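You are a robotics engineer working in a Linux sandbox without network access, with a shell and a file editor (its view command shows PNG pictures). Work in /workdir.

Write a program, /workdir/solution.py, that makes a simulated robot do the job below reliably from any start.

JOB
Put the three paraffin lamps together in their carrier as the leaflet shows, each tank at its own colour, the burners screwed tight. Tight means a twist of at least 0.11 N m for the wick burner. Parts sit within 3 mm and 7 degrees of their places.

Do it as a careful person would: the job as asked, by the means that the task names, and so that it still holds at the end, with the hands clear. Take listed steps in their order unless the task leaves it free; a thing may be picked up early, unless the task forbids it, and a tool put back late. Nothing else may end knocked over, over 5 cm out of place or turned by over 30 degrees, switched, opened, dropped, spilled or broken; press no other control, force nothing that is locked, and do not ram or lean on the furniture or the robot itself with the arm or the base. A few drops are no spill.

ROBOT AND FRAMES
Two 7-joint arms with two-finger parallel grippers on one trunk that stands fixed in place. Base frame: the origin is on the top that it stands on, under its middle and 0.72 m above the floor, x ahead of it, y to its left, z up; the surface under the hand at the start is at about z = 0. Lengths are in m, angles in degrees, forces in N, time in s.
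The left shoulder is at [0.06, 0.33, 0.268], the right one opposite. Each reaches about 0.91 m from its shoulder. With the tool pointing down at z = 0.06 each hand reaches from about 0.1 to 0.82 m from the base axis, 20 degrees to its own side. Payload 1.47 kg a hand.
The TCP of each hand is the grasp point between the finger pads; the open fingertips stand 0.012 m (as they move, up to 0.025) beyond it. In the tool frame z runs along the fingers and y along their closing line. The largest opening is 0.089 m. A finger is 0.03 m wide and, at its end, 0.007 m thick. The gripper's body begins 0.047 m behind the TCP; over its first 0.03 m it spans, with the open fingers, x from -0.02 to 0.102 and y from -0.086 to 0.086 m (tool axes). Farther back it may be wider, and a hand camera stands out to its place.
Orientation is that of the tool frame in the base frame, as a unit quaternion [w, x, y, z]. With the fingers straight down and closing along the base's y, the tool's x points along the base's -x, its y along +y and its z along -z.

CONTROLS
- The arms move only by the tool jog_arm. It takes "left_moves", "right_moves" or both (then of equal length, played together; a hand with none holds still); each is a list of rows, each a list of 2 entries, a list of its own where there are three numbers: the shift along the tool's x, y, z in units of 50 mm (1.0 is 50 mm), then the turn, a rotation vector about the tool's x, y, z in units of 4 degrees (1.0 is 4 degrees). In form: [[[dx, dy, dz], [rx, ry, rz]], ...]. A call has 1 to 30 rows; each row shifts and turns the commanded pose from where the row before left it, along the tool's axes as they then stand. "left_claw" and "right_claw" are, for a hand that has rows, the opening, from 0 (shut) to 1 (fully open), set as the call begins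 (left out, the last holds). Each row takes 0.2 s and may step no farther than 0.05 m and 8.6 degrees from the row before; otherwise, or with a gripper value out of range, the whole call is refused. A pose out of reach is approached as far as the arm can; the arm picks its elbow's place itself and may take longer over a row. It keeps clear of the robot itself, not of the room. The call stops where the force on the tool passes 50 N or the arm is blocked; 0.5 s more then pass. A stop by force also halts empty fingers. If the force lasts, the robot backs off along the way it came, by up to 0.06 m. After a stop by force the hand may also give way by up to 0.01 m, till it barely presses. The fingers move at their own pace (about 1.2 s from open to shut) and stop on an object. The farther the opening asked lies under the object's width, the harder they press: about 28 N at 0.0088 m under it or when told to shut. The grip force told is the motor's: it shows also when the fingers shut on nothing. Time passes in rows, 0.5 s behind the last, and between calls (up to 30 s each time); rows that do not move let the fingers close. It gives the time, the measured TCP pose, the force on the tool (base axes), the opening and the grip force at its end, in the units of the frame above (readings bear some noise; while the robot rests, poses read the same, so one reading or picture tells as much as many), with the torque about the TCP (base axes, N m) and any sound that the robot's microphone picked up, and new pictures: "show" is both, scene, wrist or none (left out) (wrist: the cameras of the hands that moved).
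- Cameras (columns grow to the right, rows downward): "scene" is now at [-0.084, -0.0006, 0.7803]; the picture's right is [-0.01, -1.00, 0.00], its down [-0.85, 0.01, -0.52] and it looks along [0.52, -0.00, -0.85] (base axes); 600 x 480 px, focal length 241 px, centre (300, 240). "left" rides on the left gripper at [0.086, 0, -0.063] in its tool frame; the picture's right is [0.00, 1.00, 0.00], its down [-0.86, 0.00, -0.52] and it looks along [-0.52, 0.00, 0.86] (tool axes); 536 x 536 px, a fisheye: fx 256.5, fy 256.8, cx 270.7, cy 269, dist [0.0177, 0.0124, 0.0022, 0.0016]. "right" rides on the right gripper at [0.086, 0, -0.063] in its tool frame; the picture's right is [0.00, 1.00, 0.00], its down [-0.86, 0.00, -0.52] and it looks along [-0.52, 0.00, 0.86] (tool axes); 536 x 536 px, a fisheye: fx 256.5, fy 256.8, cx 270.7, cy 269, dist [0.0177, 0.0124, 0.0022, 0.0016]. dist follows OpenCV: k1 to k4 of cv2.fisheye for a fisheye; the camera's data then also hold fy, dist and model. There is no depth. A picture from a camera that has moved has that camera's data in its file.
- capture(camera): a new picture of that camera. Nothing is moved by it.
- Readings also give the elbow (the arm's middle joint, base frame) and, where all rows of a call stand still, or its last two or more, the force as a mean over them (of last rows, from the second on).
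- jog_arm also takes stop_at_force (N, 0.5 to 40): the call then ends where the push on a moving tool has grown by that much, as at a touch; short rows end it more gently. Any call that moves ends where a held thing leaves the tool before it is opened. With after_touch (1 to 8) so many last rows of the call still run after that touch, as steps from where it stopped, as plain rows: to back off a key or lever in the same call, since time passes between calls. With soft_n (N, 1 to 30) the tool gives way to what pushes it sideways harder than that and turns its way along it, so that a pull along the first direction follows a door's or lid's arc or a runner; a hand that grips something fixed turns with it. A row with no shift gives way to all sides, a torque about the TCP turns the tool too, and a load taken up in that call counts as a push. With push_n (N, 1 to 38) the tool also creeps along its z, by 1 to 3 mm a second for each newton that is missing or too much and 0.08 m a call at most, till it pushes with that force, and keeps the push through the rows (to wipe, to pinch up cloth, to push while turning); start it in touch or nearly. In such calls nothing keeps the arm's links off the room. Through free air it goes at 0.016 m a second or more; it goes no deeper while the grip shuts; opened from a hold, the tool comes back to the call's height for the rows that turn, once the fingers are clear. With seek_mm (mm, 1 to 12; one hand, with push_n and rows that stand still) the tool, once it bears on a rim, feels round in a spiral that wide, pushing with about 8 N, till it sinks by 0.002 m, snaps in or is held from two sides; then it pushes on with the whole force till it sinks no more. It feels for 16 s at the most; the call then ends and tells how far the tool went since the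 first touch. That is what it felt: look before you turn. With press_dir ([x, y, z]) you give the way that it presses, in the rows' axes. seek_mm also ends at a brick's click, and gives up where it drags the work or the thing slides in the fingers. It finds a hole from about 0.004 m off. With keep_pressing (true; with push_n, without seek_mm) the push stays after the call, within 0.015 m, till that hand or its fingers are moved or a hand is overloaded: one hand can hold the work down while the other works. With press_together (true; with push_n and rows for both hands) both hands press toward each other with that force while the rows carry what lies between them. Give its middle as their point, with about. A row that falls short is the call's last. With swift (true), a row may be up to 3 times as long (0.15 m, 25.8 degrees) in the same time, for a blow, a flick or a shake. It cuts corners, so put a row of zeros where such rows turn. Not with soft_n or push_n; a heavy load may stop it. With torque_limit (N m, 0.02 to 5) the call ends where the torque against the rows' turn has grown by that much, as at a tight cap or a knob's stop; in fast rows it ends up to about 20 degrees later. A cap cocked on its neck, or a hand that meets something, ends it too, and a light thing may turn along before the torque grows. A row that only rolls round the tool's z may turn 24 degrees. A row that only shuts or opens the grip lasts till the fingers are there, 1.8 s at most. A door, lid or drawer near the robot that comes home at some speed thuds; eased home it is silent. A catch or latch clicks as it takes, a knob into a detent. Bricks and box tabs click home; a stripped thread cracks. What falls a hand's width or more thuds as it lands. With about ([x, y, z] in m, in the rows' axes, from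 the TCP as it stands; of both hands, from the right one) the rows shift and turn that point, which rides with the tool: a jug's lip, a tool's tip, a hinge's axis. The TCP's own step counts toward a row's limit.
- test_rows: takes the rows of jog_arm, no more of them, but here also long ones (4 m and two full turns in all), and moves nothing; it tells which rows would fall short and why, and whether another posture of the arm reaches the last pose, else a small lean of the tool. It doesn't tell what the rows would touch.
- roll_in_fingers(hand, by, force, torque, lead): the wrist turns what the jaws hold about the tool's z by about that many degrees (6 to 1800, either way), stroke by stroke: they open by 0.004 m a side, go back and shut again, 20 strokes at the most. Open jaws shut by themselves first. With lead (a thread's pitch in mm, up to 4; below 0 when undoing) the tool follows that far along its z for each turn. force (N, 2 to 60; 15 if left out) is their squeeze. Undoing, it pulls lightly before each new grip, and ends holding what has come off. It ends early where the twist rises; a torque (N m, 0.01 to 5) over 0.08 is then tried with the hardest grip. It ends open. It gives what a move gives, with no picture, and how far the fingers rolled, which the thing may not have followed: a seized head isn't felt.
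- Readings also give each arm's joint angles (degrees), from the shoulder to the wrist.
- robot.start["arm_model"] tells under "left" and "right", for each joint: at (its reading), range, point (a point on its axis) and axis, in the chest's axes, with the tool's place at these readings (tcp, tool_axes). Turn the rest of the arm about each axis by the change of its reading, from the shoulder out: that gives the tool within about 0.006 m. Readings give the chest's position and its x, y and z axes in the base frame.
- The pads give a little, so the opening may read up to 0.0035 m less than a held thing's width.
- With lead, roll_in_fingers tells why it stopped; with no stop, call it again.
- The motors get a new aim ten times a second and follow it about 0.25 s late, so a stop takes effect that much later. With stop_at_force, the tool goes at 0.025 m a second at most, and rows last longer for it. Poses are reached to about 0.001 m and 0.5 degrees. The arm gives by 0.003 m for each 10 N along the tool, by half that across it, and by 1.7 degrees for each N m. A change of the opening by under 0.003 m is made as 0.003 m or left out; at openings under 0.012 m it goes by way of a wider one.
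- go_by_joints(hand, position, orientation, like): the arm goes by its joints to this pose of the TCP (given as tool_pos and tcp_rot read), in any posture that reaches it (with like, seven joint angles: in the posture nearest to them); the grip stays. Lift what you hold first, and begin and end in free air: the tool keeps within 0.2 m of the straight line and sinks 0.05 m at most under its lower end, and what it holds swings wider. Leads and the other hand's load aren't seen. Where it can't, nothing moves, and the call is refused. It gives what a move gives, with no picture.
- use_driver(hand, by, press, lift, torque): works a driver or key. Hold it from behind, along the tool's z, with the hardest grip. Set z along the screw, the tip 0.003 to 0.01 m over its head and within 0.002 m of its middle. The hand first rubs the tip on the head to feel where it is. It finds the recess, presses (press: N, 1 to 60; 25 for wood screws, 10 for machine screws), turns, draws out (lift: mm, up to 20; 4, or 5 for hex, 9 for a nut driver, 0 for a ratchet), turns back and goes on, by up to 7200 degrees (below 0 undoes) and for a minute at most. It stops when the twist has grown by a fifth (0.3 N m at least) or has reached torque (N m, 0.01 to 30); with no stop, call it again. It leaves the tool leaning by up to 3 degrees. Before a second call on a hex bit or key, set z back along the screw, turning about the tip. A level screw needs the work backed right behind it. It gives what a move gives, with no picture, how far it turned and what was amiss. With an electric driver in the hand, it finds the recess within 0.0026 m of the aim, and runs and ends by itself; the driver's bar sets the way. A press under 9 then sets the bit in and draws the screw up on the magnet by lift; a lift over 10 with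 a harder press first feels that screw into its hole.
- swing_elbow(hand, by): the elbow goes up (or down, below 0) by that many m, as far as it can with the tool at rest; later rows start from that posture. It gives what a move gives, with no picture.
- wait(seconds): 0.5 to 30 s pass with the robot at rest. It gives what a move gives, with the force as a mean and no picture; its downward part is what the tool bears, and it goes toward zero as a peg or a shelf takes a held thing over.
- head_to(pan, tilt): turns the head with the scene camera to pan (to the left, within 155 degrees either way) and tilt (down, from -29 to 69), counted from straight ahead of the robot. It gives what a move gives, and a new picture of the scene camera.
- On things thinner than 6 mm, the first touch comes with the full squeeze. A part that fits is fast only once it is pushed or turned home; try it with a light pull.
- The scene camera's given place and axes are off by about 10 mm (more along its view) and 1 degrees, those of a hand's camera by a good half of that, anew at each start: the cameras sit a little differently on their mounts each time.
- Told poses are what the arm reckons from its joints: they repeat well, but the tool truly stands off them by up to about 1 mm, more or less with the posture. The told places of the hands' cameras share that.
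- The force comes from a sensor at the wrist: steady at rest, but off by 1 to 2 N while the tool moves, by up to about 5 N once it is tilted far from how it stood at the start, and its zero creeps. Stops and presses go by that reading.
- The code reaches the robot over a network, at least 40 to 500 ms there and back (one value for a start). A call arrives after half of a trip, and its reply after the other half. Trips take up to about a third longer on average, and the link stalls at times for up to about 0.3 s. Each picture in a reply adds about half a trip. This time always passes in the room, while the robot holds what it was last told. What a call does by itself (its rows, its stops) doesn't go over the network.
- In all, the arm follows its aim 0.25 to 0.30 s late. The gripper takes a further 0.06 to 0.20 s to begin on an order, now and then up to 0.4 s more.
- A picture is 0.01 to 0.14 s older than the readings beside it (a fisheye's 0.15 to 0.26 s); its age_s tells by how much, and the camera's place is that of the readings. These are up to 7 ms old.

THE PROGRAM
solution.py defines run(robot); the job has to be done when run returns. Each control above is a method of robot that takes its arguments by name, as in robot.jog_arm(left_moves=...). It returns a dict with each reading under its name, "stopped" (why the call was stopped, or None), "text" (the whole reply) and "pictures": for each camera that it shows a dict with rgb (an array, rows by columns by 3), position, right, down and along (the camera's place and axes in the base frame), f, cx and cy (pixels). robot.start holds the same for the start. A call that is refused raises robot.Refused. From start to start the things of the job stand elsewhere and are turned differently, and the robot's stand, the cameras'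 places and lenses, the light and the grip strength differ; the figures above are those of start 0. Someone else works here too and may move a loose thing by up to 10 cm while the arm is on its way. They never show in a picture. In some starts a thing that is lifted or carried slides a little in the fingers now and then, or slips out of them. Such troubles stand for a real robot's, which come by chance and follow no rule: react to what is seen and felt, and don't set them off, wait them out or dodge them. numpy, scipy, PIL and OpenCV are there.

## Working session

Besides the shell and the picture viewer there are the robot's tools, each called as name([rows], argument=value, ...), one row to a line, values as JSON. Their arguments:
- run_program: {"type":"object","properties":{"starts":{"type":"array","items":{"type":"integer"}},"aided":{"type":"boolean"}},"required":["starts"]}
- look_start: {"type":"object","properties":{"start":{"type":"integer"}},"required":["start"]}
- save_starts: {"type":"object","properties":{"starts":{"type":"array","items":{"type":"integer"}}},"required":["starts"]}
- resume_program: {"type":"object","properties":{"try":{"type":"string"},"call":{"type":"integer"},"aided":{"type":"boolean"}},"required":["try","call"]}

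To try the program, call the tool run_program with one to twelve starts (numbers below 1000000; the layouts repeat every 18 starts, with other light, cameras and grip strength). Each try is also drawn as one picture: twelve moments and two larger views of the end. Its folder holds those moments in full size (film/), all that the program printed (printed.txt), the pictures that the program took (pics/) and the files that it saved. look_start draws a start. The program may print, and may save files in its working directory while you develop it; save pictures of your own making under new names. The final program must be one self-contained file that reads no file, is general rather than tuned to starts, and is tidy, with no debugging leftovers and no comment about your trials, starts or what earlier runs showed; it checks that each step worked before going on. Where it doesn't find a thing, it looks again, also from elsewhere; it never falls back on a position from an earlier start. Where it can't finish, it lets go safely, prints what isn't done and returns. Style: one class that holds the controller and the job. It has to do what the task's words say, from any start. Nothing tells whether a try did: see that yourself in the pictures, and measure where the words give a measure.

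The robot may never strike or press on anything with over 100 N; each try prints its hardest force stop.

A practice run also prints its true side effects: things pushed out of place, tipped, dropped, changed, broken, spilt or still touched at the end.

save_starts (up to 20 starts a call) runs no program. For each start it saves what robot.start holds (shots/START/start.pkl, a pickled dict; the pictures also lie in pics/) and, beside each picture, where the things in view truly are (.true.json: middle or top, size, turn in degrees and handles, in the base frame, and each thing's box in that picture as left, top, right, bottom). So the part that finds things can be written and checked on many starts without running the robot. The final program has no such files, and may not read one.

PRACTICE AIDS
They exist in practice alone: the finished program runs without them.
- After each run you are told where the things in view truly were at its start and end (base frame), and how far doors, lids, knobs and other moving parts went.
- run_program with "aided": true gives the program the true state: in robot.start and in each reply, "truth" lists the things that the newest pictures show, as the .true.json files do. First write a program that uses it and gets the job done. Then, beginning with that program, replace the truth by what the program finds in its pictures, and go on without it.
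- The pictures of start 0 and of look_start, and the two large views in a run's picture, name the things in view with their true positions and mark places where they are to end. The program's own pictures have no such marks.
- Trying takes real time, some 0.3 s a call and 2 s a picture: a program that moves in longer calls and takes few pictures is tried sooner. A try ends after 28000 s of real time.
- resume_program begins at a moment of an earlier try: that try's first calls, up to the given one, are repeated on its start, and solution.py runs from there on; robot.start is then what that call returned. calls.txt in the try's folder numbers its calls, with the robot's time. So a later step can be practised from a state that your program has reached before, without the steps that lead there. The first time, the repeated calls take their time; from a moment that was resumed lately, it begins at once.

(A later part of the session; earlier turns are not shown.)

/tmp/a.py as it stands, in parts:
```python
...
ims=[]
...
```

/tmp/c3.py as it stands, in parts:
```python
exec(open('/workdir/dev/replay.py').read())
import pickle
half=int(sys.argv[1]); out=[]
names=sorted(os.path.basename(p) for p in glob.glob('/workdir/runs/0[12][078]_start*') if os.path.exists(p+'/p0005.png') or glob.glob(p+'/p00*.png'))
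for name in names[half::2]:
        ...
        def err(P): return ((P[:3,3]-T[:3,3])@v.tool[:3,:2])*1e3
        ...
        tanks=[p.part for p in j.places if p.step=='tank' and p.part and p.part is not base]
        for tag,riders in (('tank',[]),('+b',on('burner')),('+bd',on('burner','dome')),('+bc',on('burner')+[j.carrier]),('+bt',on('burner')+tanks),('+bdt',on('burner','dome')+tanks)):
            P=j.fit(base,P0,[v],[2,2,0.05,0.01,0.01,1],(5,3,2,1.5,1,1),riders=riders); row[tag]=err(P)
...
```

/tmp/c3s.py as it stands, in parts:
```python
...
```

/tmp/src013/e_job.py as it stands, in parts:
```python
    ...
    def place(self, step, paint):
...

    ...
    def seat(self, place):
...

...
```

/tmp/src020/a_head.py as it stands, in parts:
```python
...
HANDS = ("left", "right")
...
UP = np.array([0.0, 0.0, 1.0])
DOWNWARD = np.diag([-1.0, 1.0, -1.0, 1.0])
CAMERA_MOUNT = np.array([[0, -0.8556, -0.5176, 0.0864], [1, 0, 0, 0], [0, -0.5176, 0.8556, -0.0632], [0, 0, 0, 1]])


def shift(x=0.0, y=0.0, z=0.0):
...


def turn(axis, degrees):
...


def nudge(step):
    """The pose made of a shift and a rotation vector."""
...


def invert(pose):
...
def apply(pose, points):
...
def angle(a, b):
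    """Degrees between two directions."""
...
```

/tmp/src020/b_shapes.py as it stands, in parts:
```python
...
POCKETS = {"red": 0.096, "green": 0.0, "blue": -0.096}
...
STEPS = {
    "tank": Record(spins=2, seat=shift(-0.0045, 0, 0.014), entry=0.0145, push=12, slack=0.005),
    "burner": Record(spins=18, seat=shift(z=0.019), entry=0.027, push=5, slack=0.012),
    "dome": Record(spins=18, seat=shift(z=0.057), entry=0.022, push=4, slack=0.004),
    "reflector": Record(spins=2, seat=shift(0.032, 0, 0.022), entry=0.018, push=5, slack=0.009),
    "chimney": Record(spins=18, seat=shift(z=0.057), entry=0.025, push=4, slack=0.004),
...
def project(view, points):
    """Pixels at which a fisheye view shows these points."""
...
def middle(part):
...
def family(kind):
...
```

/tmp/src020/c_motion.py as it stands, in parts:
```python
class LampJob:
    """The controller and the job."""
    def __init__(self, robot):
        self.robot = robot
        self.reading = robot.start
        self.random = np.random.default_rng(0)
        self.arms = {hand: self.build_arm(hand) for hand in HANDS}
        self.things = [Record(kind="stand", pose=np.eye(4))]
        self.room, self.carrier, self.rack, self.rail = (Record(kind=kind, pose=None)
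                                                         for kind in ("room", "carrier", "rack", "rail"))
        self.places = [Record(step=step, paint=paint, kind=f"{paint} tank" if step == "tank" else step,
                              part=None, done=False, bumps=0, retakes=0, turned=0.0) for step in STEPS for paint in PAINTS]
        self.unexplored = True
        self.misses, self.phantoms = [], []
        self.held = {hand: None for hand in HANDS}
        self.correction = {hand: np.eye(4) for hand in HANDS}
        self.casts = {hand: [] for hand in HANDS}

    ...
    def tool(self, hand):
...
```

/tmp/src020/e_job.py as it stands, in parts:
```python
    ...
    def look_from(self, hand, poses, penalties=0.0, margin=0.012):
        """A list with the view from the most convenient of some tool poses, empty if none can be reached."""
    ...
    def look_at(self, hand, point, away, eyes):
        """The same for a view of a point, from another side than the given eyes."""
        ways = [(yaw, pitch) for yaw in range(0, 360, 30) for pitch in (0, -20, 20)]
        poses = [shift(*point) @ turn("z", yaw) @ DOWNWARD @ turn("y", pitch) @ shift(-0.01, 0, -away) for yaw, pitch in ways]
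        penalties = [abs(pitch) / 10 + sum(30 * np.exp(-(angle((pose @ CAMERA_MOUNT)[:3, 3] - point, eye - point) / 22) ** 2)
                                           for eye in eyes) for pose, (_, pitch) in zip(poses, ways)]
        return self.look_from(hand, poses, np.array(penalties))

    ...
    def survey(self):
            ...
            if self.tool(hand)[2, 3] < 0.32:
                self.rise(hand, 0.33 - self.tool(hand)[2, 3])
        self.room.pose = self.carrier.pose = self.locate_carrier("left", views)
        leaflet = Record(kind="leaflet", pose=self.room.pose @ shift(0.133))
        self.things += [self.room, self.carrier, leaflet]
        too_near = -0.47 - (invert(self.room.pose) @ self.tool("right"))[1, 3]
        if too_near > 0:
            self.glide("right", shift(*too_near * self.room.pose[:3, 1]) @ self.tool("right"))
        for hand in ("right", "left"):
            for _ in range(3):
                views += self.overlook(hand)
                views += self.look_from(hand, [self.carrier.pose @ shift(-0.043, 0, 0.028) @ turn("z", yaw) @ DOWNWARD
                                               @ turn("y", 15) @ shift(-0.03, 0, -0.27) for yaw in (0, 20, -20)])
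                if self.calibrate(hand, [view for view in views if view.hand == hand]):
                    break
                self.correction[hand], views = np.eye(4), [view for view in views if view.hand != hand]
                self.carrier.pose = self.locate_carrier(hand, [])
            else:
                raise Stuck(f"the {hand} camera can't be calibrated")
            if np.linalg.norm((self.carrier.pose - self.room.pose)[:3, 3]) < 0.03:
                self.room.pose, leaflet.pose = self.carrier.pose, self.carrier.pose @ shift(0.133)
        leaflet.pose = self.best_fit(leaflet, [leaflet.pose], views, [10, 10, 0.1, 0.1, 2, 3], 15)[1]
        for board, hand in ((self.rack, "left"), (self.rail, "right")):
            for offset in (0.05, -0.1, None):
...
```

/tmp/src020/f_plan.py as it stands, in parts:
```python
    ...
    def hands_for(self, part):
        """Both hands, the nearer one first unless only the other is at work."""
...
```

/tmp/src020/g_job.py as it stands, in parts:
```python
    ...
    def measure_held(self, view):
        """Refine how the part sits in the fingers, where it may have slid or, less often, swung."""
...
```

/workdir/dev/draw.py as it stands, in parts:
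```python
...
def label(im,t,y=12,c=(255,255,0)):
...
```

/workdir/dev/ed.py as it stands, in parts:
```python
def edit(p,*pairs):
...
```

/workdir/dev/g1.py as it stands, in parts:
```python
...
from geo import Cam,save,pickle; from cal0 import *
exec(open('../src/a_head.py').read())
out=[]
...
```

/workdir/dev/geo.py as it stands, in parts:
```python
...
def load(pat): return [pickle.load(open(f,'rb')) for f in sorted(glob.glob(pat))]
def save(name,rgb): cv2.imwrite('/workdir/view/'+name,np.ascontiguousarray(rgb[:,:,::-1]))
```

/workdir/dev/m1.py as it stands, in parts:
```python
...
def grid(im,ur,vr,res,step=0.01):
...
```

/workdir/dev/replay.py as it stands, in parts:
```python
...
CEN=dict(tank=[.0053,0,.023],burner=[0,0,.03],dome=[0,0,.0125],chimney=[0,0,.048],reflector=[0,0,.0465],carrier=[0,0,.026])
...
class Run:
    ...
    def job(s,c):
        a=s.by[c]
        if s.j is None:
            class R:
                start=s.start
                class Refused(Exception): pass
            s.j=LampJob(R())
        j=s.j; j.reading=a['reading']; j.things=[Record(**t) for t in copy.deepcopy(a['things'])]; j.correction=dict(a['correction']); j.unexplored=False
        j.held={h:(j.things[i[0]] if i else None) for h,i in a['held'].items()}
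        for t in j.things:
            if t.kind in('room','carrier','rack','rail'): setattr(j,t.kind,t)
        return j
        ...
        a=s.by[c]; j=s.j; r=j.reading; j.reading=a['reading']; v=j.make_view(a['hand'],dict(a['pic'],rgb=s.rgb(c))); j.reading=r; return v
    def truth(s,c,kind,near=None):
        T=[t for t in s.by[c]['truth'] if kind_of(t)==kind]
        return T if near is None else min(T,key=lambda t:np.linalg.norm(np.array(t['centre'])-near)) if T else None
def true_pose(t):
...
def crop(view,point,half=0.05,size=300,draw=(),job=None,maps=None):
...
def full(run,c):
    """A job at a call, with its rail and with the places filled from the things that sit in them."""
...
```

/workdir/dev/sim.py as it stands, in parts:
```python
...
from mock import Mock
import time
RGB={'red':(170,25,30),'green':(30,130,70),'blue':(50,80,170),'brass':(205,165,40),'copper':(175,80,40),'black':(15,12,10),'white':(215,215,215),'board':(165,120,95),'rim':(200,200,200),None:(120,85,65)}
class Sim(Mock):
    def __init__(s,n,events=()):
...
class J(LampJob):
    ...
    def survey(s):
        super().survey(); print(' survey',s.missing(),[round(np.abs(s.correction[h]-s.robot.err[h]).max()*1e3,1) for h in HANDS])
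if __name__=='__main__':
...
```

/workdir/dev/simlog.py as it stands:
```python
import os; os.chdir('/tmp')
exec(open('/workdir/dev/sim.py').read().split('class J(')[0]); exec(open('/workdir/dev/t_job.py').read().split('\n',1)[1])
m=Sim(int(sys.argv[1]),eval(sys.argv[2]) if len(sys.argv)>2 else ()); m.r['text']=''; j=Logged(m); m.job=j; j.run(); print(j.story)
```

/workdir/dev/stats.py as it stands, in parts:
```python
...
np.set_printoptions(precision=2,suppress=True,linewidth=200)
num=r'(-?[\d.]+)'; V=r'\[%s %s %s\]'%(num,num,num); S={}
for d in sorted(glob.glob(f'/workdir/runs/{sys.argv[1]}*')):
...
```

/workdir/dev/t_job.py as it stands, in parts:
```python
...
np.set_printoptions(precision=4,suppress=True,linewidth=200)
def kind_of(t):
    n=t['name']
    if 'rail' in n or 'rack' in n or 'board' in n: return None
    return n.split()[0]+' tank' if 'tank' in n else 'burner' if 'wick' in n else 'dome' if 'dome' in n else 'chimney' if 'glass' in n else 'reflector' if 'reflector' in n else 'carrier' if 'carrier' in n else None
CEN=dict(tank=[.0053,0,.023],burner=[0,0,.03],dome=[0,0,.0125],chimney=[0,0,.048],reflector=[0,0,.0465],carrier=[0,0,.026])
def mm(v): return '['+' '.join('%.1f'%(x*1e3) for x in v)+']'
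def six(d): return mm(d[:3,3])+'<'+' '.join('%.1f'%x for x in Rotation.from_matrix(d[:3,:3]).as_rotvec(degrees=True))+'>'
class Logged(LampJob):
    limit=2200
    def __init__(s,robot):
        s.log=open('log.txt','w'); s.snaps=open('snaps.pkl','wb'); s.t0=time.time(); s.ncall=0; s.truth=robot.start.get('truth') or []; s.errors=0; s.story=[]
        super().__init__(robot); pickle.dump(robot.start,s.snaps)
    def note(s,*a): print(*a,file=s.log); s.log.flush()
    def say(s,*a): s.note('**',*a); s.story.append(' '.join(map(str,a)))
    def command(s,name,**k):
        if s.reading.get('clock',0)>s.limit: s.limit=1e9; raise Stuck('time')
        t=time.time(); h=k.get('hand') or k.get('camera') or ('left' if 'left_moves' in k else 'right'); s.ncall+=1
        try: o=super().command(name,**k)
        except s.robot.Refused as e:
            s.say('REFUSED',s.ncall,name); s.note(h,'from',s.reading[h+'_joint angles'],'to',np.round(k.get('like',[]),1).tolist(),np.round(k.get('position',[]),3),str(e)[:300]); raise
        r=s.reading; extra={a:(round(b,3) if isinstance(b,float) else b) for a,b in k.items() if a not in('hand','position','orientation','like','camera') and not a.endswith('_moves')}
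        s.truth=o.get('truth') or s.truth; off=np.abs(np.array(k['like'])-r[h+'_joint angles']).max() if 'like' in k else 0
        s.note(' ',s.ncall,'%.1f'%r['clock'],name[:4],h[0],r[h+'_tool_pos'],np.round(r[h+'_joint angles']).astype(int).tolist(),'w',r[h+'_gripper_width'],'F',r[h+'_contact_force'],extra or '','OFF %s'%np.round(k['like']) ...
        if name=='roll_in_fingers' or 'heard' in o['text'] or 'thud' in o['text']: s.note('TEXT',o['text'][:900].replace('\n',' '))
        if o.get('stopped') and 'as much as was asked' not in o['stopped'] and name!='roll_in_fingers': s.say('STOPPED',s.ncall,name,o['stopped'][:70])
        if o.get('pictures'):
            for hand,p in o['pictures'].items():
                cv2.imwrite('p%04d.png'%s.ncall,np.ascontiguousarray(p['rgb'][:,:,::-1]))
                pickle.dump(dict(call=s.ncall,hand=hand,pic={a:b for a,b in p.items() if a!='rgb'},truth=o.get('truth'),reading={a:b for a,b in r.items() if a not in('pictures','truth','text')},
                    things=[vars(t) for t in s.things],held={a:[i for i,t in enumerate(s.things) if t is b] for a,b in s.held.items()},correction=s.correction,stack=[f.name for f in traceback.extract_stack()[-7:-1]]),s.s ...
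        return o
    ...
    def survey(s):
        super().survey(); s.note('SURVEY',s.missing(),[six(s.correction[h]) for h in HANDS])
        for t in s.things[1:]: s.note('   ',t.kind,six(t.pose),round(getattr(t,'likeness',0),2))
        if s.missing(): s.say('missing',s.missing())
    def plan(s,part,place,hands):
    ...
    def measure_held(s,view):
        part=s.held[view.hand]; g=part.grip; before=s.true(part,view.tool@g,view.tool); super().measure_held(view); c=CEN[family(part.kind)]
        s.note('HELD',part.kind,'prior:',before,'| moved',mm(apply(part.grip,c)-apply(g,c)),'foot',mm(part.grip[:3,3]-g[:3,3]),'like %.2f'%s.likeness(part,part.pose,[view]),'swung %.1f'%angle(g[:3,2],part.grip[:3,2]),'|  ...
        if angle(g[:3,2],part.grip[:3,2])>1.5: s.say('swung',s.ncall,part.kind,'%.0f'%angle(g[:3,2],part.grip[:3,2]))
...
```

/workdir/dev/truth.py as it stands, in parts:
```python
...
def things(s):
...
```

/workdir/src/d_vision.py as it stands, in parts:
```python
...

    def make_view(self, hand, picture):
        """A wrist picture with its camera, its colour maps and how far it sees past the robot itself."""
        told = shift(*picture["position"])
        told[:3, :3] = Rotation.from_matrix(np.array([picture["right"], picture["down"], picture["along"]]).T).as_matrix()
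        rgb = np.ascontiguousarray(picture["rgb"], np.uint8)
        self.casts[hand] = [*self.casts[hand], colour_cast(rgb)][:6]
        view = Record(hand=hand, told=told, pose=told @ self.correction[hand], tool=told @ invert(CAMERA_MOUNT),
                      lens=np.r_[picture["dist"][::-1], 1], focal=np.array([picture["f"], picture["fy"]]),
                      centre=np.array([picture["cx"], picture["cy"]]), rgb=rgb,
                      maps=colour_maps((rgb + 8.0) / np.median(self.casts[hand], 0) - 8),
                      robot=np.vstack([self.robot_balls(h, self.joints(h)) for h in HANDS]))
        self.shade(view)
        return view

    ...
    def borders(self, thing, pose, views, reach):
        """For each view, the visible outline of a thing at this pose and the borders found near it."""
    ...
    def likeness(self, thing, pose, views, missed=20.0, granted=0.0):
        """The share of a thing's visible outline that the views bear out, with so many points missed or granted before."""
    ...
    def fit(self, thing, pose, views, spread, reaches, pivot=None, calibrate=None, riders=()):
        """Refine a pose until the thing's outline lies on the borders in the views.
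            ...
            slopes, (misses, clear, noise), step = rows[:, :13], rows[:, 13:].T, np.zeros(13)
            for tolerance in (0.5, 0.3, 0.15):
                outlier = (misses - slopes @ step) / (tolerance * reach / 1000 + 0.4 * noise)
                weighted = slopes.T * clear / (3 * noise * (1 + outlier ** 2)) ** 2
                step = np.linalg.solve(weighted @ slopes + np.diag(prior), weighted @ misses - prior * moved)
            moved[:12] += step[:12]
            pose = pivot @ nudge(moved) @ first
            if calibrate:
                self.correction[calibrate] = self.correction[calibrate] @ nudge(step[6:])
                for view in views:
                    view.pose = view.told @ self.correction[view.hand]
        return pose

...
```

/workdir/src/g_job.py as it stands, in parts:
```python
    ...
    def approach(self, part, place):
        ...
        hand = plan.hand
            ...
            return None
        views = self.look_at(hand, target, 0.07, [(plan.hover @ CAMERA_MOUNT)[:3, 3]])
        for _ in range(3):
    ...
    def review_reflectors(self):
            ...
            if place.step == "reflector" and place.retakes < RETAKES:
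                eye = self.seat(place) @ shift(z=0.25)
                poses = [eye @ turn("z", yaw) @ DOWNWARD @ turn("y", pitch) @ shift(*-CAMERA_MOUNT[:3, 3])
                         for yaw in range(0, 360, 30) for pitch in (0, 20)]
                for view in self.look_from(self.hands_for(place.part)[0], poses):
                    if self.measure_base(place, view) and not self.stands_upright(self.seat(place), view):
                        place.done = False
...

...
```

```bash
cd /workdir; export OMP_NUM_THREADS=1 OPENBLAS_NUM_THREADS=1; python3 - <<'EOF'
exec(open('dev/ed.py').read())
edit('src/a_head.py',("CAMERA_MOUNT = np.array([[0, -0.8556, -0.5176, 0.0864], [1, 0, 0, 0], [0, -0.5176, 0.8556, -0.0632], [0, 0, 0, 1]])\n",""))
edit('src/c_motion.py',("        self.correction = {hand: np.eye(4) for hand in HANDS}\n","        self.mounts = {hand: self.told_mount(hand) for hand in HANDS}\n"))
edit('src/d_vision.py',
('''    def make_view(self, hand, picture):
''','''    def told_mount(self, hand):
        """The pose of a wrist camera in the tool frame, as the start tells it."""
        picture = self.reading["pictures"][hand]
        axes = np.array([picture["right"], picture["down"], picture["along"]]).T
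        return invert(self.tool(hand)) @ nudge(np.r_[picture["position"], Rotation.from_matrix(axes).as_rotvec()])

    def make_view(self, hand, picture):
'''),
('''        told = shift(*picture["position"])
        told[:3, :3] = Rotation.from_matrix(np.array([picture["right"], picture["down"], picture["along"]]).T).as_matrix()
''',''),
("view = Record(hand=hand, told=told, pose=told @ self.correction[hand], tool=told @ invert(CAMERA_MOUNT),","view = Record(hand=hand, tool=self.tool(hand), pose=self.tool(hand) @ self.mounts[hand],"),
("self.correction[calibrate] = self.correction[calibrate] @ nudge(step[6:])","self.mounts[calibrate] = self.mounts[calibrate] @ nudge(step[6:])"),
("view.pose = view.told @ self.correction[view.hand]","view.pose = view.tool @ self.mounts[view.hand]"))
edit('src/e_job.py',
("""        penalties = [abs(pitch) / 10 + sum(30 * np.exp(-(angle((pose @ CAMERA_MOUNT)[:3, 3] - point, eye - point) / 22) ** 2)
                                           for eye in eyes) for pose, (_, pitch) in zip(poses, ways)]
""","""        sights = [(pose @ self.mounts[hand])[:3, 3] - point for pose in poses]
        penalties = [abs(pitch) / 10 + sum(30 * np.exp(-(angle(sight, eye - point) / 22) ** 2) for eye in eyes)
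                     for sight, (_, pitch) in zip(sights, ways)]
"""),
("""        for hand in ("right", "left"):
            for _ in range(3):
""","""        for hand in ("right", "left"):
            told = self.mounts[hand]
            for _ in range(3):
"""),
("self.correction[hand], views = np.eye(4), [view","self.mounts[hand], views = told, [view"))
edit('src/g_job.py',
("(plan.hover @ CAMERA_MOUNT)[:3, 3]","(plan.hover @ self.mounts[hand])[:3, 3]"),
("""                eye = self.seat(place) @ shift(z=0.25)
                poses = [eye @ turn("z", yaw) @ DOWNWARD @ turn("y", pitch) @ shift(*-CAMERA_MOUNT[:3, 3])
                         for yaw in range(0, 360, 30) for pitch in (0, 20)]
                for view in self.look_from(self.hands_for(place.part)[0], poses):
""","""                eye, hand = self.seat(place) @ shift(z=0.25), self.hands_for(place.part)[0]
                poses = [eye @ turn("z", yaw) @ DOWNWARD @ turn("y", pitch) @ shift(*-self.mounts[hand][:3, 3])
                         for yaw in range(0, 360, 30) for pitch in (0, 20)]
                for view in self.look_from(hand, poses):
"""))
edit('dev/t_job.py',("correction=s.correction,","mounts=s.mounts,"),("[six(s.correction[h]) for h in HANDS]","[six(invert(CAMERA_MOUNT)@s.mounts[h]) for h in HANDS]"),
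("def mm(v):","CAMERA_MOUNT = np.array([[0, -0.8556, -0.5176, 0.0864], [1, 0, 0, 0], [0, -0.5176, 0.8556, -0.0632], [0, 0, 0, 1]])\ndef mm(v):"),
(",'| reading-view',six(invert(view.tool)@s.tool(view.hand)))",")"),("limit=2200","limit=1700"))
edit('dev/sim.py',("import time\n","import time\nCAMERA_MOUNT = np.array([[0, -0.8556, -0.5176, 0.0864], [1, 0, 0, 0], [0, -0.5176, 0.8556, -0.0632], [0, 0, 0, 1]])\n"),
("np.abs(s.correction[h]-s.robot.err[h])","np.abs(invert(CAMERA_MOUNT)@s.mounts[h]-s.robot.err[h])"))
edit('dev/replay.py',("def kind_of(t):","CAMERA_MOUNT = np.array([[0, -0.8556, -0.5176, 0.0864], [1, 0, 0, 0], [0, -0.5176, 0.8556, -0.0632], [0, 0, 0, 1]])\ndef kind_of(t):"),
("            s.j=LampJob(R())\n","            s.j=LampJob(R()); s.told=dict(s.j.mounts); s.cal=None\n"),
("j.correction=dict(a['correction']);","j.mounts=dict(s.cal or a.get('mounts') or {h:s.told[h]@a['correction'][h] for h in HANDS});"),
("    def truth(s,c,kind,near=None):","""    def recalibrate(s):
        first=next(a['call'] for a in s.snaps if 'approach' in a['stack']); j=s.job(first); j.mounts=dict(s.told); j.things=j.things[:4]; out={}
        for h in ('right','left'):
            V=[s.view(a['call']) for a in s.snaps if a['hand']==h and a['call']<first]
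            j.carrier.pose=out[h]=j.fit(j.carrier,j.carrier.pose,V,[10,10,0.01,0.01,0.01,3],(30,20,12,8,5,3,2,1,1),calibrate=h); out[h+'like']=j.likeness(j.carrier,j.carrier.pose,V[-4:])
        s.cal=dict(j.mounts); return out
    def truth(s,c,kind,near=None):"""))
s=open('/tmp/c3.py').read().replace("    last=-9\n","    last=-9; o=R.recalibrate(); t=R.truth(R.snaps[0]['call'],'carrier'); print(name,*[(six(invert(true_pose(t[0]))@o[h]),round(o[h+'like'],2)) for h in HANDS if t],file=open('/tmp/c3.log','a'))\n")
open('/tmp/c3.py','w').write(s)
EOF
rm -f /tmp/c3.log; (python3 /tmp/c3.py 0 & python3 /tmp/c3.py 1; wait) 2>&1 | tail; python3 /tmp/c3s.py; cut -c1-170 /tmp/c3.log | sed 's/np.float64//g' | sort | tail -14
```

```text
    last=-9; o=R.recalibrate(); t=R.truth(R.snaps[0]['call'],'carrier'); print(name,*[(six(invert(true_pose(t[0]))@o[h]),round(o[h+'like'],2)) for h in HANDS if t],file=open('/tmp/c3.log','a'))
               ~~~~~~~~~~~~~^^
  File "<string>", line 38, in recalibrate
StopIteration
Traceback (most recent call last):
  File "/tmp/c3.py", line 8, in <module>
    last=-9; o=R.recalibrate(); t=R.truth(R.snaps[0]['call'],'carrier'); print(name,*[(six(invert(true_pose(t[0]))@o[h]),round(o[h+'like'],2)) for h in HANDS if t],file=open('/tmp/c3.log','a'))
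               ~~~~~~~~~~~~~^^
  File "<string>", line 38, in recalibrate
StopIteration
burner 41
    _kin [-0.29  0.14  0.05] [0.79 0.49 1.1 ]
    _held [-0.47  0.19  0.18] [0.69 0.49 0.7 ]
   prior   mean  0.58  0.17  sd 0.94 0.79  p90 1.98 max 3.06
   tank    mean  0.77 -0.06  sd 0.86 0.51  p90 1.87 max 3.28
   tank3   mean  0.84 -0.07  sd 0.91 0.55  p90 2.02 max 3.40
   +b      mean  0.77 -0.06  sd 0.86 0.51  p90 1.87 max 3.28
   +b3     mean  0.84 -0.07  sd 0.91 0.55  p90 2.02 max 3.40
   +bd     mean  0.77 -0.06  sd 0.86 0.51  p90 1.87 max 3.28
   +bd3    mean  0.84 -0.07  sd 0.91 0.55  p90 2.02 max 3.40
   +bc     mean  0.60 -0.09  sd 0.84 0.48  p90 1.64 max 3.06
   +bc3    mean  0.62 -0.10  sd 0.86 0.49  p90 1.69 max 3.06
   +bt     mean  0.69 -0.01  sd 0.91 0.48  p90 1.84 max 3.25
   +bt3    mean  0.75 -0.03  sd 0.93 0.49  p90 1.78 max 3.26
   +bdt    mean  0.69 -0.01  sd 0.91 0.48  p90 1.84 max 3.25
   +bdt3   mean  0.75 -0.03  sd 0.93 0.49  p90 1.78 max 3.26
dome 110
    _kin [-0.   -0.26  0.46] [1.39 0.59 0.84]
    _held [-0.27 -0.25 -0.  ] [0.86 0.59 0.64]
   prior   mean  0.64  0.09  sd 1.08 0.89  p90 2.40 max 3.52
   tank    mean  0.82 -0.17  sd 1.00 0.54  p90 2.22 max 3.89
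   tank3   mean  1.04 -0.21  sd 1.10 0.55  p90 2.68 max 4.06
   +b      mean  0.43 -0.08  sd 0.93 0.51  p90 1.81 max 3.40
   +b3     mean  0.38 -0.10  sd 0.93 0.54  p90 1.93 max 3.48
   +bd     mean  0.45 -0.08  sd 0.92 0.51  p90 1.81 max 3.40
   +bd3    mean  0.40 -0.10  sd 0.92 0.54  p90 1.93 max 3.48
   +bc     mean  0.53 -0.04  sd 1.03 0.69  p90 2.05 max 3.46
   +bc3    mean  0.55 -0.04  sd 1.08 0.76  p90 2.48 max 3.81
   +bt     mean  0.19 -0.09  sd 0.99 0.56  p90 1.60 max 3.55
   +bt3    mean  0.11 -0.12  sd 1.02 0.53  p90 1.73 max 3.68
   +bdt    mean  0.21 -0.09  sd 0.99 0.56  p90 1.63 max 3.55
   +bdt3   mean  0.14 -0.11  sd 1.02 0.53  p90 1.75 max 3.68
reflector 51
    _kin [-0.06  0.25 -0.17] [1.3  0.76 1.96]
    _held [-0.06  0.25 -0.17] [1.3  0.76 1.96]
   prior   mean -0.26 -0.09  sd 1.26 0.58  p90 2.25 max 3.57
   tank    mean -0.01 -0.18  sd 1.18 0.47  p90 1.91 max 3.74
   tank3   mean  0.20 -0.18  sd 1.20 0.49  p90 1.85 max 3.68
   +b      mean -0.46 -0.16  sd 1.15 0.48  p90 2.44 max 3.25
   +b3     mean -0.60 -0.16  sd 1.16 0.51  p90 2.41 max 3.01
   +bd     mean -0.50 -0.12  sd 1.23 0.55  p90 2.40 max 3.28
   +bd3    mean -0.54 -0.12  sd 1.25 0.57  p90 2.42 max 3.26
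   +bc     mean -0.41  0.02  sd 1.19 0.65  p90 2.16 max 3.72
   +bc3    mean -0.45  0.02  sd 1.21 0.67  p90 2.14 max 3.82
   +bt     mean -0.52 -0.13  sd 1.23 0.48  p90 2.39 max 3.51
   +bt3    mean -0.64 -0.12  sd 1.14 0.49  p90 2.28 max 3.90
   +bdt    mean -0.52 -0.10  sd 1.22 0.56  p90 2.37 max 3.26
   +bdt3   mean -0.56 -0.11  sd 1.24 0.57  p90 2.38 max 3.22
chimney 56
    _kin [-0.48  0.08  0.45] [1.32 0.84 0.8 ]
    _held [-0.22  0.09 -0.04] [1.05 0.84 0.65]
   prior   mean -0.13  0.06  sd 0.91 0.74  p90 1.80 max 3.05
   tank    mean  0.02 -0.11  sd 0.97 0.71  p90 1.69 max 3.23
   tank3   mean  0.16 -0.19  sd 1.21 0.88  p90 2.24 max 3.49
   +b      mean -0.47 -0.18  sd 0.97 0.67  p90 1.83 max 2.59
   +b3     mean -1.00 -0.21  sd 1.32 0.74  p90 2.63 max 3.55
   +bd     mean -0.47 -0.13  sd 0.99 0.68  p90 1.82 max 2.61
   +bd3    mean -0.95 -0.17  sd 1.38 0.73  p90 2.63 max 3.48
   +bc     mean -0.67  0.13  sd 1.13 0.83  p90 2.33 max 3.14
   +bc3    mean -0.89  0.16  sd 1.29 0.85  p90 2.60 max 4.48
   +bt     mean -0.40 -0.12  sd 0.93 0.64  p90 1.75 max 2.66
   +bt3    mean -0.56 -0.19  sd 0.99 0.72  p90 1.85 max 2.74
   +bdt    mean -0.39 -0.10  sd 0.94 0.64  p90 1.72 max 2.66
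   +bdt3   mean -0.54 -0.15  sd 1.03 0.68  p90 2.02 max 2.67cut: /tmp/c3.log: No such file or directory
```

```bash
cd /workdir; export OMP_NUM_THREADS=1 OPENBLAS_NUM_THREADS=1; python3 - <<'EOF'
exec(open('/workdir/dev/replay.py').read())
R=Run('020_start115'); print([a['stack'] for a in R.snaps[16:21]])
EOF
sed -i "s/first=next(a\['call'\] for a in s.snaps if 'approach' in a\['stack'\])/first=next(a['call'] for a in s.snaps if 'install' in a['stack'] or 'approach' in a['stack'] or len(a['things'])>6)/" dev/replay.py
sed -i "s/^tags=.*/tags=['tank','tank3','+b','+b3','+bt']/" /tmp/c3s.py;  sed -i "s/('+bd',on('burner','dome')),('+bc',on('burner')+\[j.carrier\]),//; s/,('+bdt',on('burner','dome')+tanks)//; s/0\[12\]\[078\]_start/0[12][078]_start/" /tmp/c3.py; ls -d runs/0[12][078]_* | head -3; rm /tmp/c3_?.pkl
(python3 /tmp/c3.py 0 & python3 /tmp/c3.py 1; wait) 2>&1 | tail -5; python3 /tmp/c3s.py; cut -c1-170 /tmp/c3.log | sed 's/np.float64//g' | sort | tail -14
```

```text
[['survey', 'survey', 'calibrate', 'look_from', 'look', 'set_opening'], ['survey', 'survey', 'calibrate', 'look_from', 'look', 'set_opening'], ['install', 'approach', 'look_at', 'look_from', 'look', 'set_opening'], ['do_step', 'install', 'install', 'approach', 'look', 'set_opening'], ['do_step', 'install', 'install', 'insert', 'look', 'set_opening']]
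runs/010_start21
runs/017_start44
runs/017_start57
burner 41
    _kin [ 0.07  0.13 -0.14] [0.64 0.42 0.63]
    _held [-0.33  0.17  0.03] [0.5  0.44 0.55]
   tank    mean  0.71 -0.06  sd 0.63 0.48  p90 1.65 max 1.83
   tank3   mean  0.77 -0.08  sd 0.68 0.52  p90 1.80 max 2.05
   +b      mean  0.71 -0.06  sd 0.63 0.48  p90 1.65 max 1.83
   +b3     mean  0.77 -0.08  sd 0.68 0.52  p90 1.80 max 2.05
   +bt     mean  0.62 -0.02  sd 0.72 0.46  p90 1.64 max 2.42
dome 110
    _kin [-0.33  0.04 -0.09] [0.81 0.5  0.69]
    _held [-0.14  0.06 -0.11] [0.57 0.51 0.68]
   tank    mean  0.73 -0.21  sd 1.01 0.53  p90 2.23 max 3.78
   tank3   mean  0.96 -0.21  sd 1.14 0.54  p90 2.75 max 3.93
   +b      mean  0.28 -0.12  sd 0.93 0.54  p90 1.81 max 3.46
   +b3     mean  0.22 -0.12  sd 0.99 0.57  p90 1.78 max 3.46
   +bt     mean  0.02 -0.12  sd 0.95 0.57  p90 1.52 max 3.47
reflector 51
    _kin [ 0.09  0.17 -0.6 ] [0.79 0.42 1.85]
    _held [ 0.09  0.17 -0.6 ] [0.79 0.42 1.85]
   tank    mean -0.13 -0.16  sd 1.03 0.49  p90 1.75 max 2.77
   tank3   mean  0.08 -0.17  sd 1.12 0.49  p90 1.75 max 3.19
   +b      mean -0.60 -0.14  sd 1.00 0.48  p90 1.96 max 2.63
   +b3     mean -0.75 -0.15  sd 1.01 0.50  p90 2.16 max 2.90
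   +bt     mean -0.71 -0.11  sd 1.06 0.47  p90 2.22 max 2.95
chimney 56
    _kin [-0.18  0.08 -0.06] [0.77 0.51 0.56]
    _held [ 0.13  0.09 -0.37] [0.65 0.53 0.46]
   tank    mean -0.26 -0.06  sd 0.84 0.78  p90 1.77 max 2.39
   tank3   mean -0.10 -0.13  sd 1.07 0.93  p90 2.12 max 3.15
   +b      mean -0.83 -0.13  sd 0.94 0.69  p90 1.97 max 2.75
   +b3     mean -1.25 -0.17  sd 1.32 0.75  p90 2.55 max 4.13
   +bt     mean -0.63 -0.09  sd 0.79 0.64  p90 1.66 max 2.63
018_start89 ('[0.2 0.0 0.0]<0.0 -0.0 -0.1>', (0.89)) ('[0.4 0.0 0.0]<0.0 -0.0 0.1>', (0.86))
018_start99 ('[0.2 -0.3 -0.0]<0.0 0.0 -0.1>', (0.87)) ('[-0.4 0.3 -0.0]<0.0 0.0 0.1>', (0.89))
020_start108 ('[0.1 -0.1 0.0]<0.0 -0.0 -0.1>', (0.87)) ('[0.3 -0.0 0.0]<0.0 -0.0 0.0>', (0.87))
020_start110 ('[0.5 -0.5 -0.0]<0.0 -0.0 -0.3>', (0.83)) ('[-0.8 -0.1 -0.0]<0.0 -0.0 -0.0>', (0.87))
020_start112 ('[0.1 -0.3 0.0]<0.0 -0.0 -0.2>', (0.8)) ('[-0.0 -0.1 0.0]<0.0 -0.0 0.1>', (0.83))
020_start113 ('[0.1 -0.2 0.0]<0.0 -0.0 -0.1>', (0.89)) ('[0.4 -0.1 0.0]<0.0 -0.0 -0.0>', (0.83))
020_start115 ('[0.4 -0.3 -0.0]<0.0 -0.0 -0.7>', (0.81)) ('[0.9 -0.0 -0.0]<0.0 -0.0 -0.1>', (0.87))
020_start116 ('[0.5 0.1 -0.0]<-0.0 -0.0 -0.0>', (0.89)) ('[0.3 -0.4 -0.0]<-0.0 -0.0 -0.1>', (0.84))
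020_start117 ('[0.5 -0.1 0.0]<0.0 -0.0 -0.1>', (0.82)) ('[0.3 -0.1 0.0]<0.0 -0.0 0.0>', (0.85))
020_start119 ('[0.2 -0.4 -0.0]<0.0 -0.0 -0.3>', (0.87)) ('[0.5 -0.6 -0.0]<0.0 -0.0 -0.1>', (0.9))
020_start122 ('[0.6 -0.4 -0.0]<0.0 -0.0 -0.2>', (0.86)) ('[-0.0 -0.1 -0.0]<0.0 -0.0 0.1>', (0.88))
020_start123 ('[0.2 -0.2 -0.0]<0.0 -0.0 -0.1>', (0.83)) ('[0.1 -0.0 -0.0]<0.0 -0.0 0.0>', (0.87))
020_start124 ('[0.6 0.4 0.0]<0.0 -0.0 0.1>', (0.88)) ('[0.3 0.1 0.0]<0.0 -0.0 0.1>', (0.83))
020_start125 ('[-0.5 0.2 -0.0]<0.0 -0.0 -0.3>', (0.87)) ('[0.3 0.7 -0.0]<0.0 -0.0 0.0>', (0.87))
```

```bash
cd /workdir; export OMP_NUM_THREADS=1 OPENBLAS_NUM_THREADS=1; cat > /tmp/c8.py <<'EOF'
exec(open('/workdir/dev/replay.py').read())
import pickle
names=sorted(os.path.basename(p) for p in glob.glob('/workdir/runs/0[12][078]_start*') if glob.glob(p+'/p00*.png'))
out=[]
for name in names:
    R=Run(name); R.recalibrate(); seen=set()
    for a in R.snaps:
        c=a['call']
        if 'insert' not in a['stack'] or not a['truth']: continue
        j=full(R,c); part=j.held[a['hand']]
        if part is None or family(part.kind)=='tank': continue
        T=j.tool(a['hand']); part.pose=T@part.grip
        pl=min((p for p in j.places if p.step==part.kind and j.place('tank',p.paint).part),key=lambda p:np.linalg.norm((j.seat(p)-part.pose)[:2,3]))
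        if (pl.step,pl.paint) in seen: continue
        seen.add((pl.step,pl.paint)); v=R.view(c); j.measure_held(v)
        t=R.truth(c,j.base(pl).kind); th=R.truth(c,part.kind,middle(part))
        if not t or not th or angle(T[:3,2],-UP)>5: continue
        out.append(dict(name=name,call=c,step=pl.step,paint=pl.paint,cal=R.cal,casts=dict(j.casts),T=true_pose(t[0]),held=(apply(part.pose,CEN[part.kind])-th['centre'])@T[:3,:3]*1e3))
pickle.dump(out,open('/tmp/bases.pkl','wb')); print(len(out))
EOF
python3 /tmp/c8.py
cat > /tmp/c9.py <<'EOF'
exec(open('/workdir/dev/replay.py').read())
L=pickle.load(open('/tmp/bases.pkl','rb')); runs={}
def case(r):
    if r['name'] not in runs: runs.clear(); runs[r['name']]=Run(r['name'])
    R=runs[r['name']]; R.job(r['call']); R.cal=r['cal']; j=full(R,r['call']); j.casts=dict(r['casts']); v=R.view(r['call']); p=j.held[v.hand]; p.pose=v.tool@p.grip
    return j,v,j.place('tank',r['paint']).part
def report(res):
    for step in ('burner','dome','reflector','chimney'):
        print(step,sum(r['step']==step for r in L))
        for t in res:
            E=np.array([e for e,r in zip(res[t],L) if r['step']==step]); n=np.linalg.norm(E,axis=1)
            print('   %-7s mean %5.2f %5.2f  sd %.2f %.2f  p90 %.2f max %.2f'%(t,*E.mean(0),*E.std(0),np.percentile(n,90),n.max()))
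EOF
cat > /tmp/c10.py <<'EOF'
exec(open('/tmp/c9.py').read())
res=[];ims=[]
for r in L:
    j,v,base=case(r); P=j.fit(base,base.pose,[v],[2,2,0.05,0.01,0.01,1],(5,3,2,1.5,1,1))
    e=(P-r['T'])[:3,3]@v.tool[:3,:2]*1e3-r['held'][:2]; res.append(e)
    if abs(e[0])>1.9 and r['step']!='reflector':
        im=crop(v,middle(base)+0.02*UP,0.05,380); c=project(v,middle(base)+0.02*UP); k=190/(0.05/np.linalg.norm(middle(base)+0.02*UP-v.pose[:3,3])*v.focal[0])
        for vv,points,outward,colours,off,clear,pixel in j.borders(base,r['T'],[v],0.003):
            for p,q,cl in zip(project(v,points),project(v,points+outward*(off*pixel)[:,None]),clear):
                p,q=[tuple(((u-c)*k+190).round().astype(int).tolist()) for u in (p,q)]; cv2.circle(im,p,1,(255,255,255),-1)
                if cl>0.3: cv2.line(im,p,q,(0,255,255),1)
        ims.append(label(im,'%s %s %s'%(r['name'][-8:],r['call'],e.round(1))))
report({'tank':res}); save('a.png',grid(ims[:16],4))
EOF
python3 /tmp/c10.py
```

```text
210
burner 41
   tank    mean  0.71 -0.06  sd 0.63 0.48  p90 1.65 max 1.83
dome 63
   tank    mean  0.46 -0.19  sd 0.76 0.57  p90 1.62 max 3.05
reflector 51
   tank    mean -0.13 -0.16  sd 1.03 0.49  p90 1.75 max 2.77
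chimney 55
   tank    mean -0.27 -0.06  sd 0.85 0.78  p90 1.79 max 2.39
```

View /workdir/view/a.png

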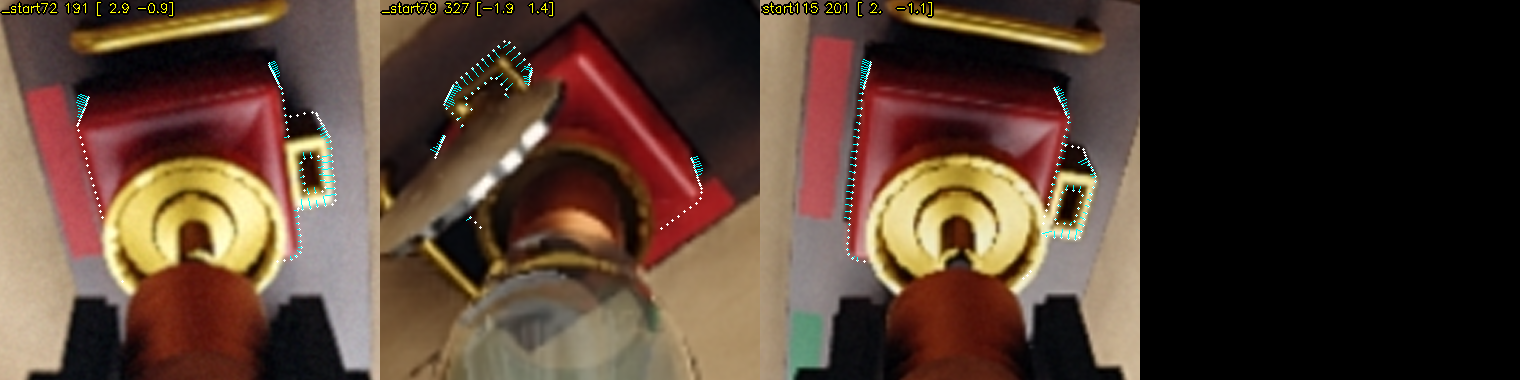

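```bash
cd /workdir; export OMP_NUM_THREADS=1 OPENBLAS_NUM_THREADS=1; cat > /tmp/c11.py <<'EOF'
exec(open('/tmp/c9.py').read())
import collections
res=collections.defaultdict(list)
for r in L:
    j,v,base=case(r)
    tanks=[p.part for p in j.places if p.step=='tank' and p.part and p.part is not base]; b=[p.part for p in j.places if p.step=='burner' and p.paint==r['paint'] and p.part]
    for tag,riders,sp,re in (('tank',[],2,(5,3,2,1.5,1,1)),('tank1',[],1,(4,2,1.5,1,1)),('t',tanks,2,(5,3,2,1.5,1,1)),('b',b,2,(5,3,2,1.5,1,1)),('bt',b+tanks,2,(5,3,2,1.5,1,1)),('tc',tanks+[j.carrier],2,(5,3,2,1.5,1,1)),('c',[j.carrier],2,(5,3,2,1.5,1,1))):
        P=j.fit(base,base.pose,[v],[sp,sp,0.05,0.01,0.01,1],re,riders=riders)
        res[tag].append((P-r['T'])[:3,3]@v.tool[:3,:2]*1e3-r['held'][:2])
    P=j.fit(j.carrier,j.carrier.pose,[v],[2,2,0.05,0.01,0.01,1],(5,3,2,1.5,1,1))@shift(y=POCKETS[r['paint']])@STEPS['tank'].seat
    res['conly'].append((P-r['T'])[:3,3]@v.tool[:3,:2]*1e3-r['held'][:2])
report(res)
EOF
python3 /tmp/c11.py
```

```text
burner 41
   tank    mean  0.71 -0.06  sd 0.63 0.48  p90 1.65 max 1.83
   tank1   mean  0.60 -0.02  sd 0.62 0.45  p90 1.53 max 1.79
   t       mean  0.62 -0.02  sd 0.72 0.46  p90 1.64 max 2.42
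   b       mean  0.71 -0.06  sd 0.63 0.48  p90 1.65 max 1.83
   bt      mean  0.62 -0.02  sd 0.72 0.46  p90 1.64 max 2.42
   tc      mean  0.43 -0.02  sd 0.67 0.49  p90 1.46 max 2.49
   c       mean  0.51 -0.09  sd 0.64 0.47  p90 1.47 max 2.16
   conly   mean  0.31 -0.05  sd 0.78 0.80  p90 1.78 max 2.45
dome 63
   tank    mean  0.46 -0.19  sd 0.76 0.57  p90 1.62 max 3.05
   tank1   mean  0.13 -0.06  sd 0.78 0.73  p90 1.64 max 3.06
   t       mean  0.11 -0.08  sd 1.04 0.69  p90 1.73 max 3.48
   b       mean -0.05 -0.07  sd 0.72 0.56  p90 1.30 max 2.72
   bt      mean -0.23 -0.05  sd 0.89 0.56  p90 1.50 max 3.47
   tc      mean -0.11 -0.01  sd 0.94 0.78  p90 1.71 max 3.46
   c       mean  0.01 -0.04  sd 0.79 0.78  p90 1.44 max 3.39
   conly   mean -0.21 -0.20  sd 0.64 0.73  p90 1.52 max 2.39
reflector 51
   tank    mean -0.13 -0.16  sd 1.03 0.49  p90 1.75 max 2.77
   tank1   mean -0.34 -0.12  sd 0.99 0.55  p90 1.89 max 2.60
   t       mean -0.48 -0.10  sd 1.19 0.48  p90 2.24 max 2.81
   b       mean -0.60 -0.14  sd 1.00 0.48  p90 1.96 max 2.63
   bt      mean -0.71 -0.11  sd 1.06 0.47  p90 2.22 max 2.95
   tc      mean -0.58  0.12  sd 1.19 0.70  p90 2.30 max 3.18
   c       mean -0.45  0.13  sd 1.16 0.77  p90 2.15 max 3.21
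   conly   mean -0.23  0.47  sd 0.94 0.87  p90 2.01 max 2.74
chimney 55
   tank    mean -0.27 -0.06  sd 0.85 0.78  p90 1.79 max 2.39
   tank1   mean -0.44 -0.00  sd 0.85 0.80  p90 1.69 max 2.79
   t       mean -0.44 -0.02  sd 0.83 0.74  p90 1.91 max 2.49
   b       mean -0.84 -0.12  sd 0.95 0.70  p90 1.97 max 2.75
   bt      mean -0.64 -0.09  sd 0.80 0.65  p90 1.66 max 2.63
   tc      mean -0.73  0.22  sd 0.95 0.91  p90 2.33 max 3.29
   c       mean -0.74  0.24  sd 0.99 0.97  p90 2.41 max 3.36
   conly   mean -0.50  0.37  sd 0.81 0.99  p90 2.21 max 2.85
```

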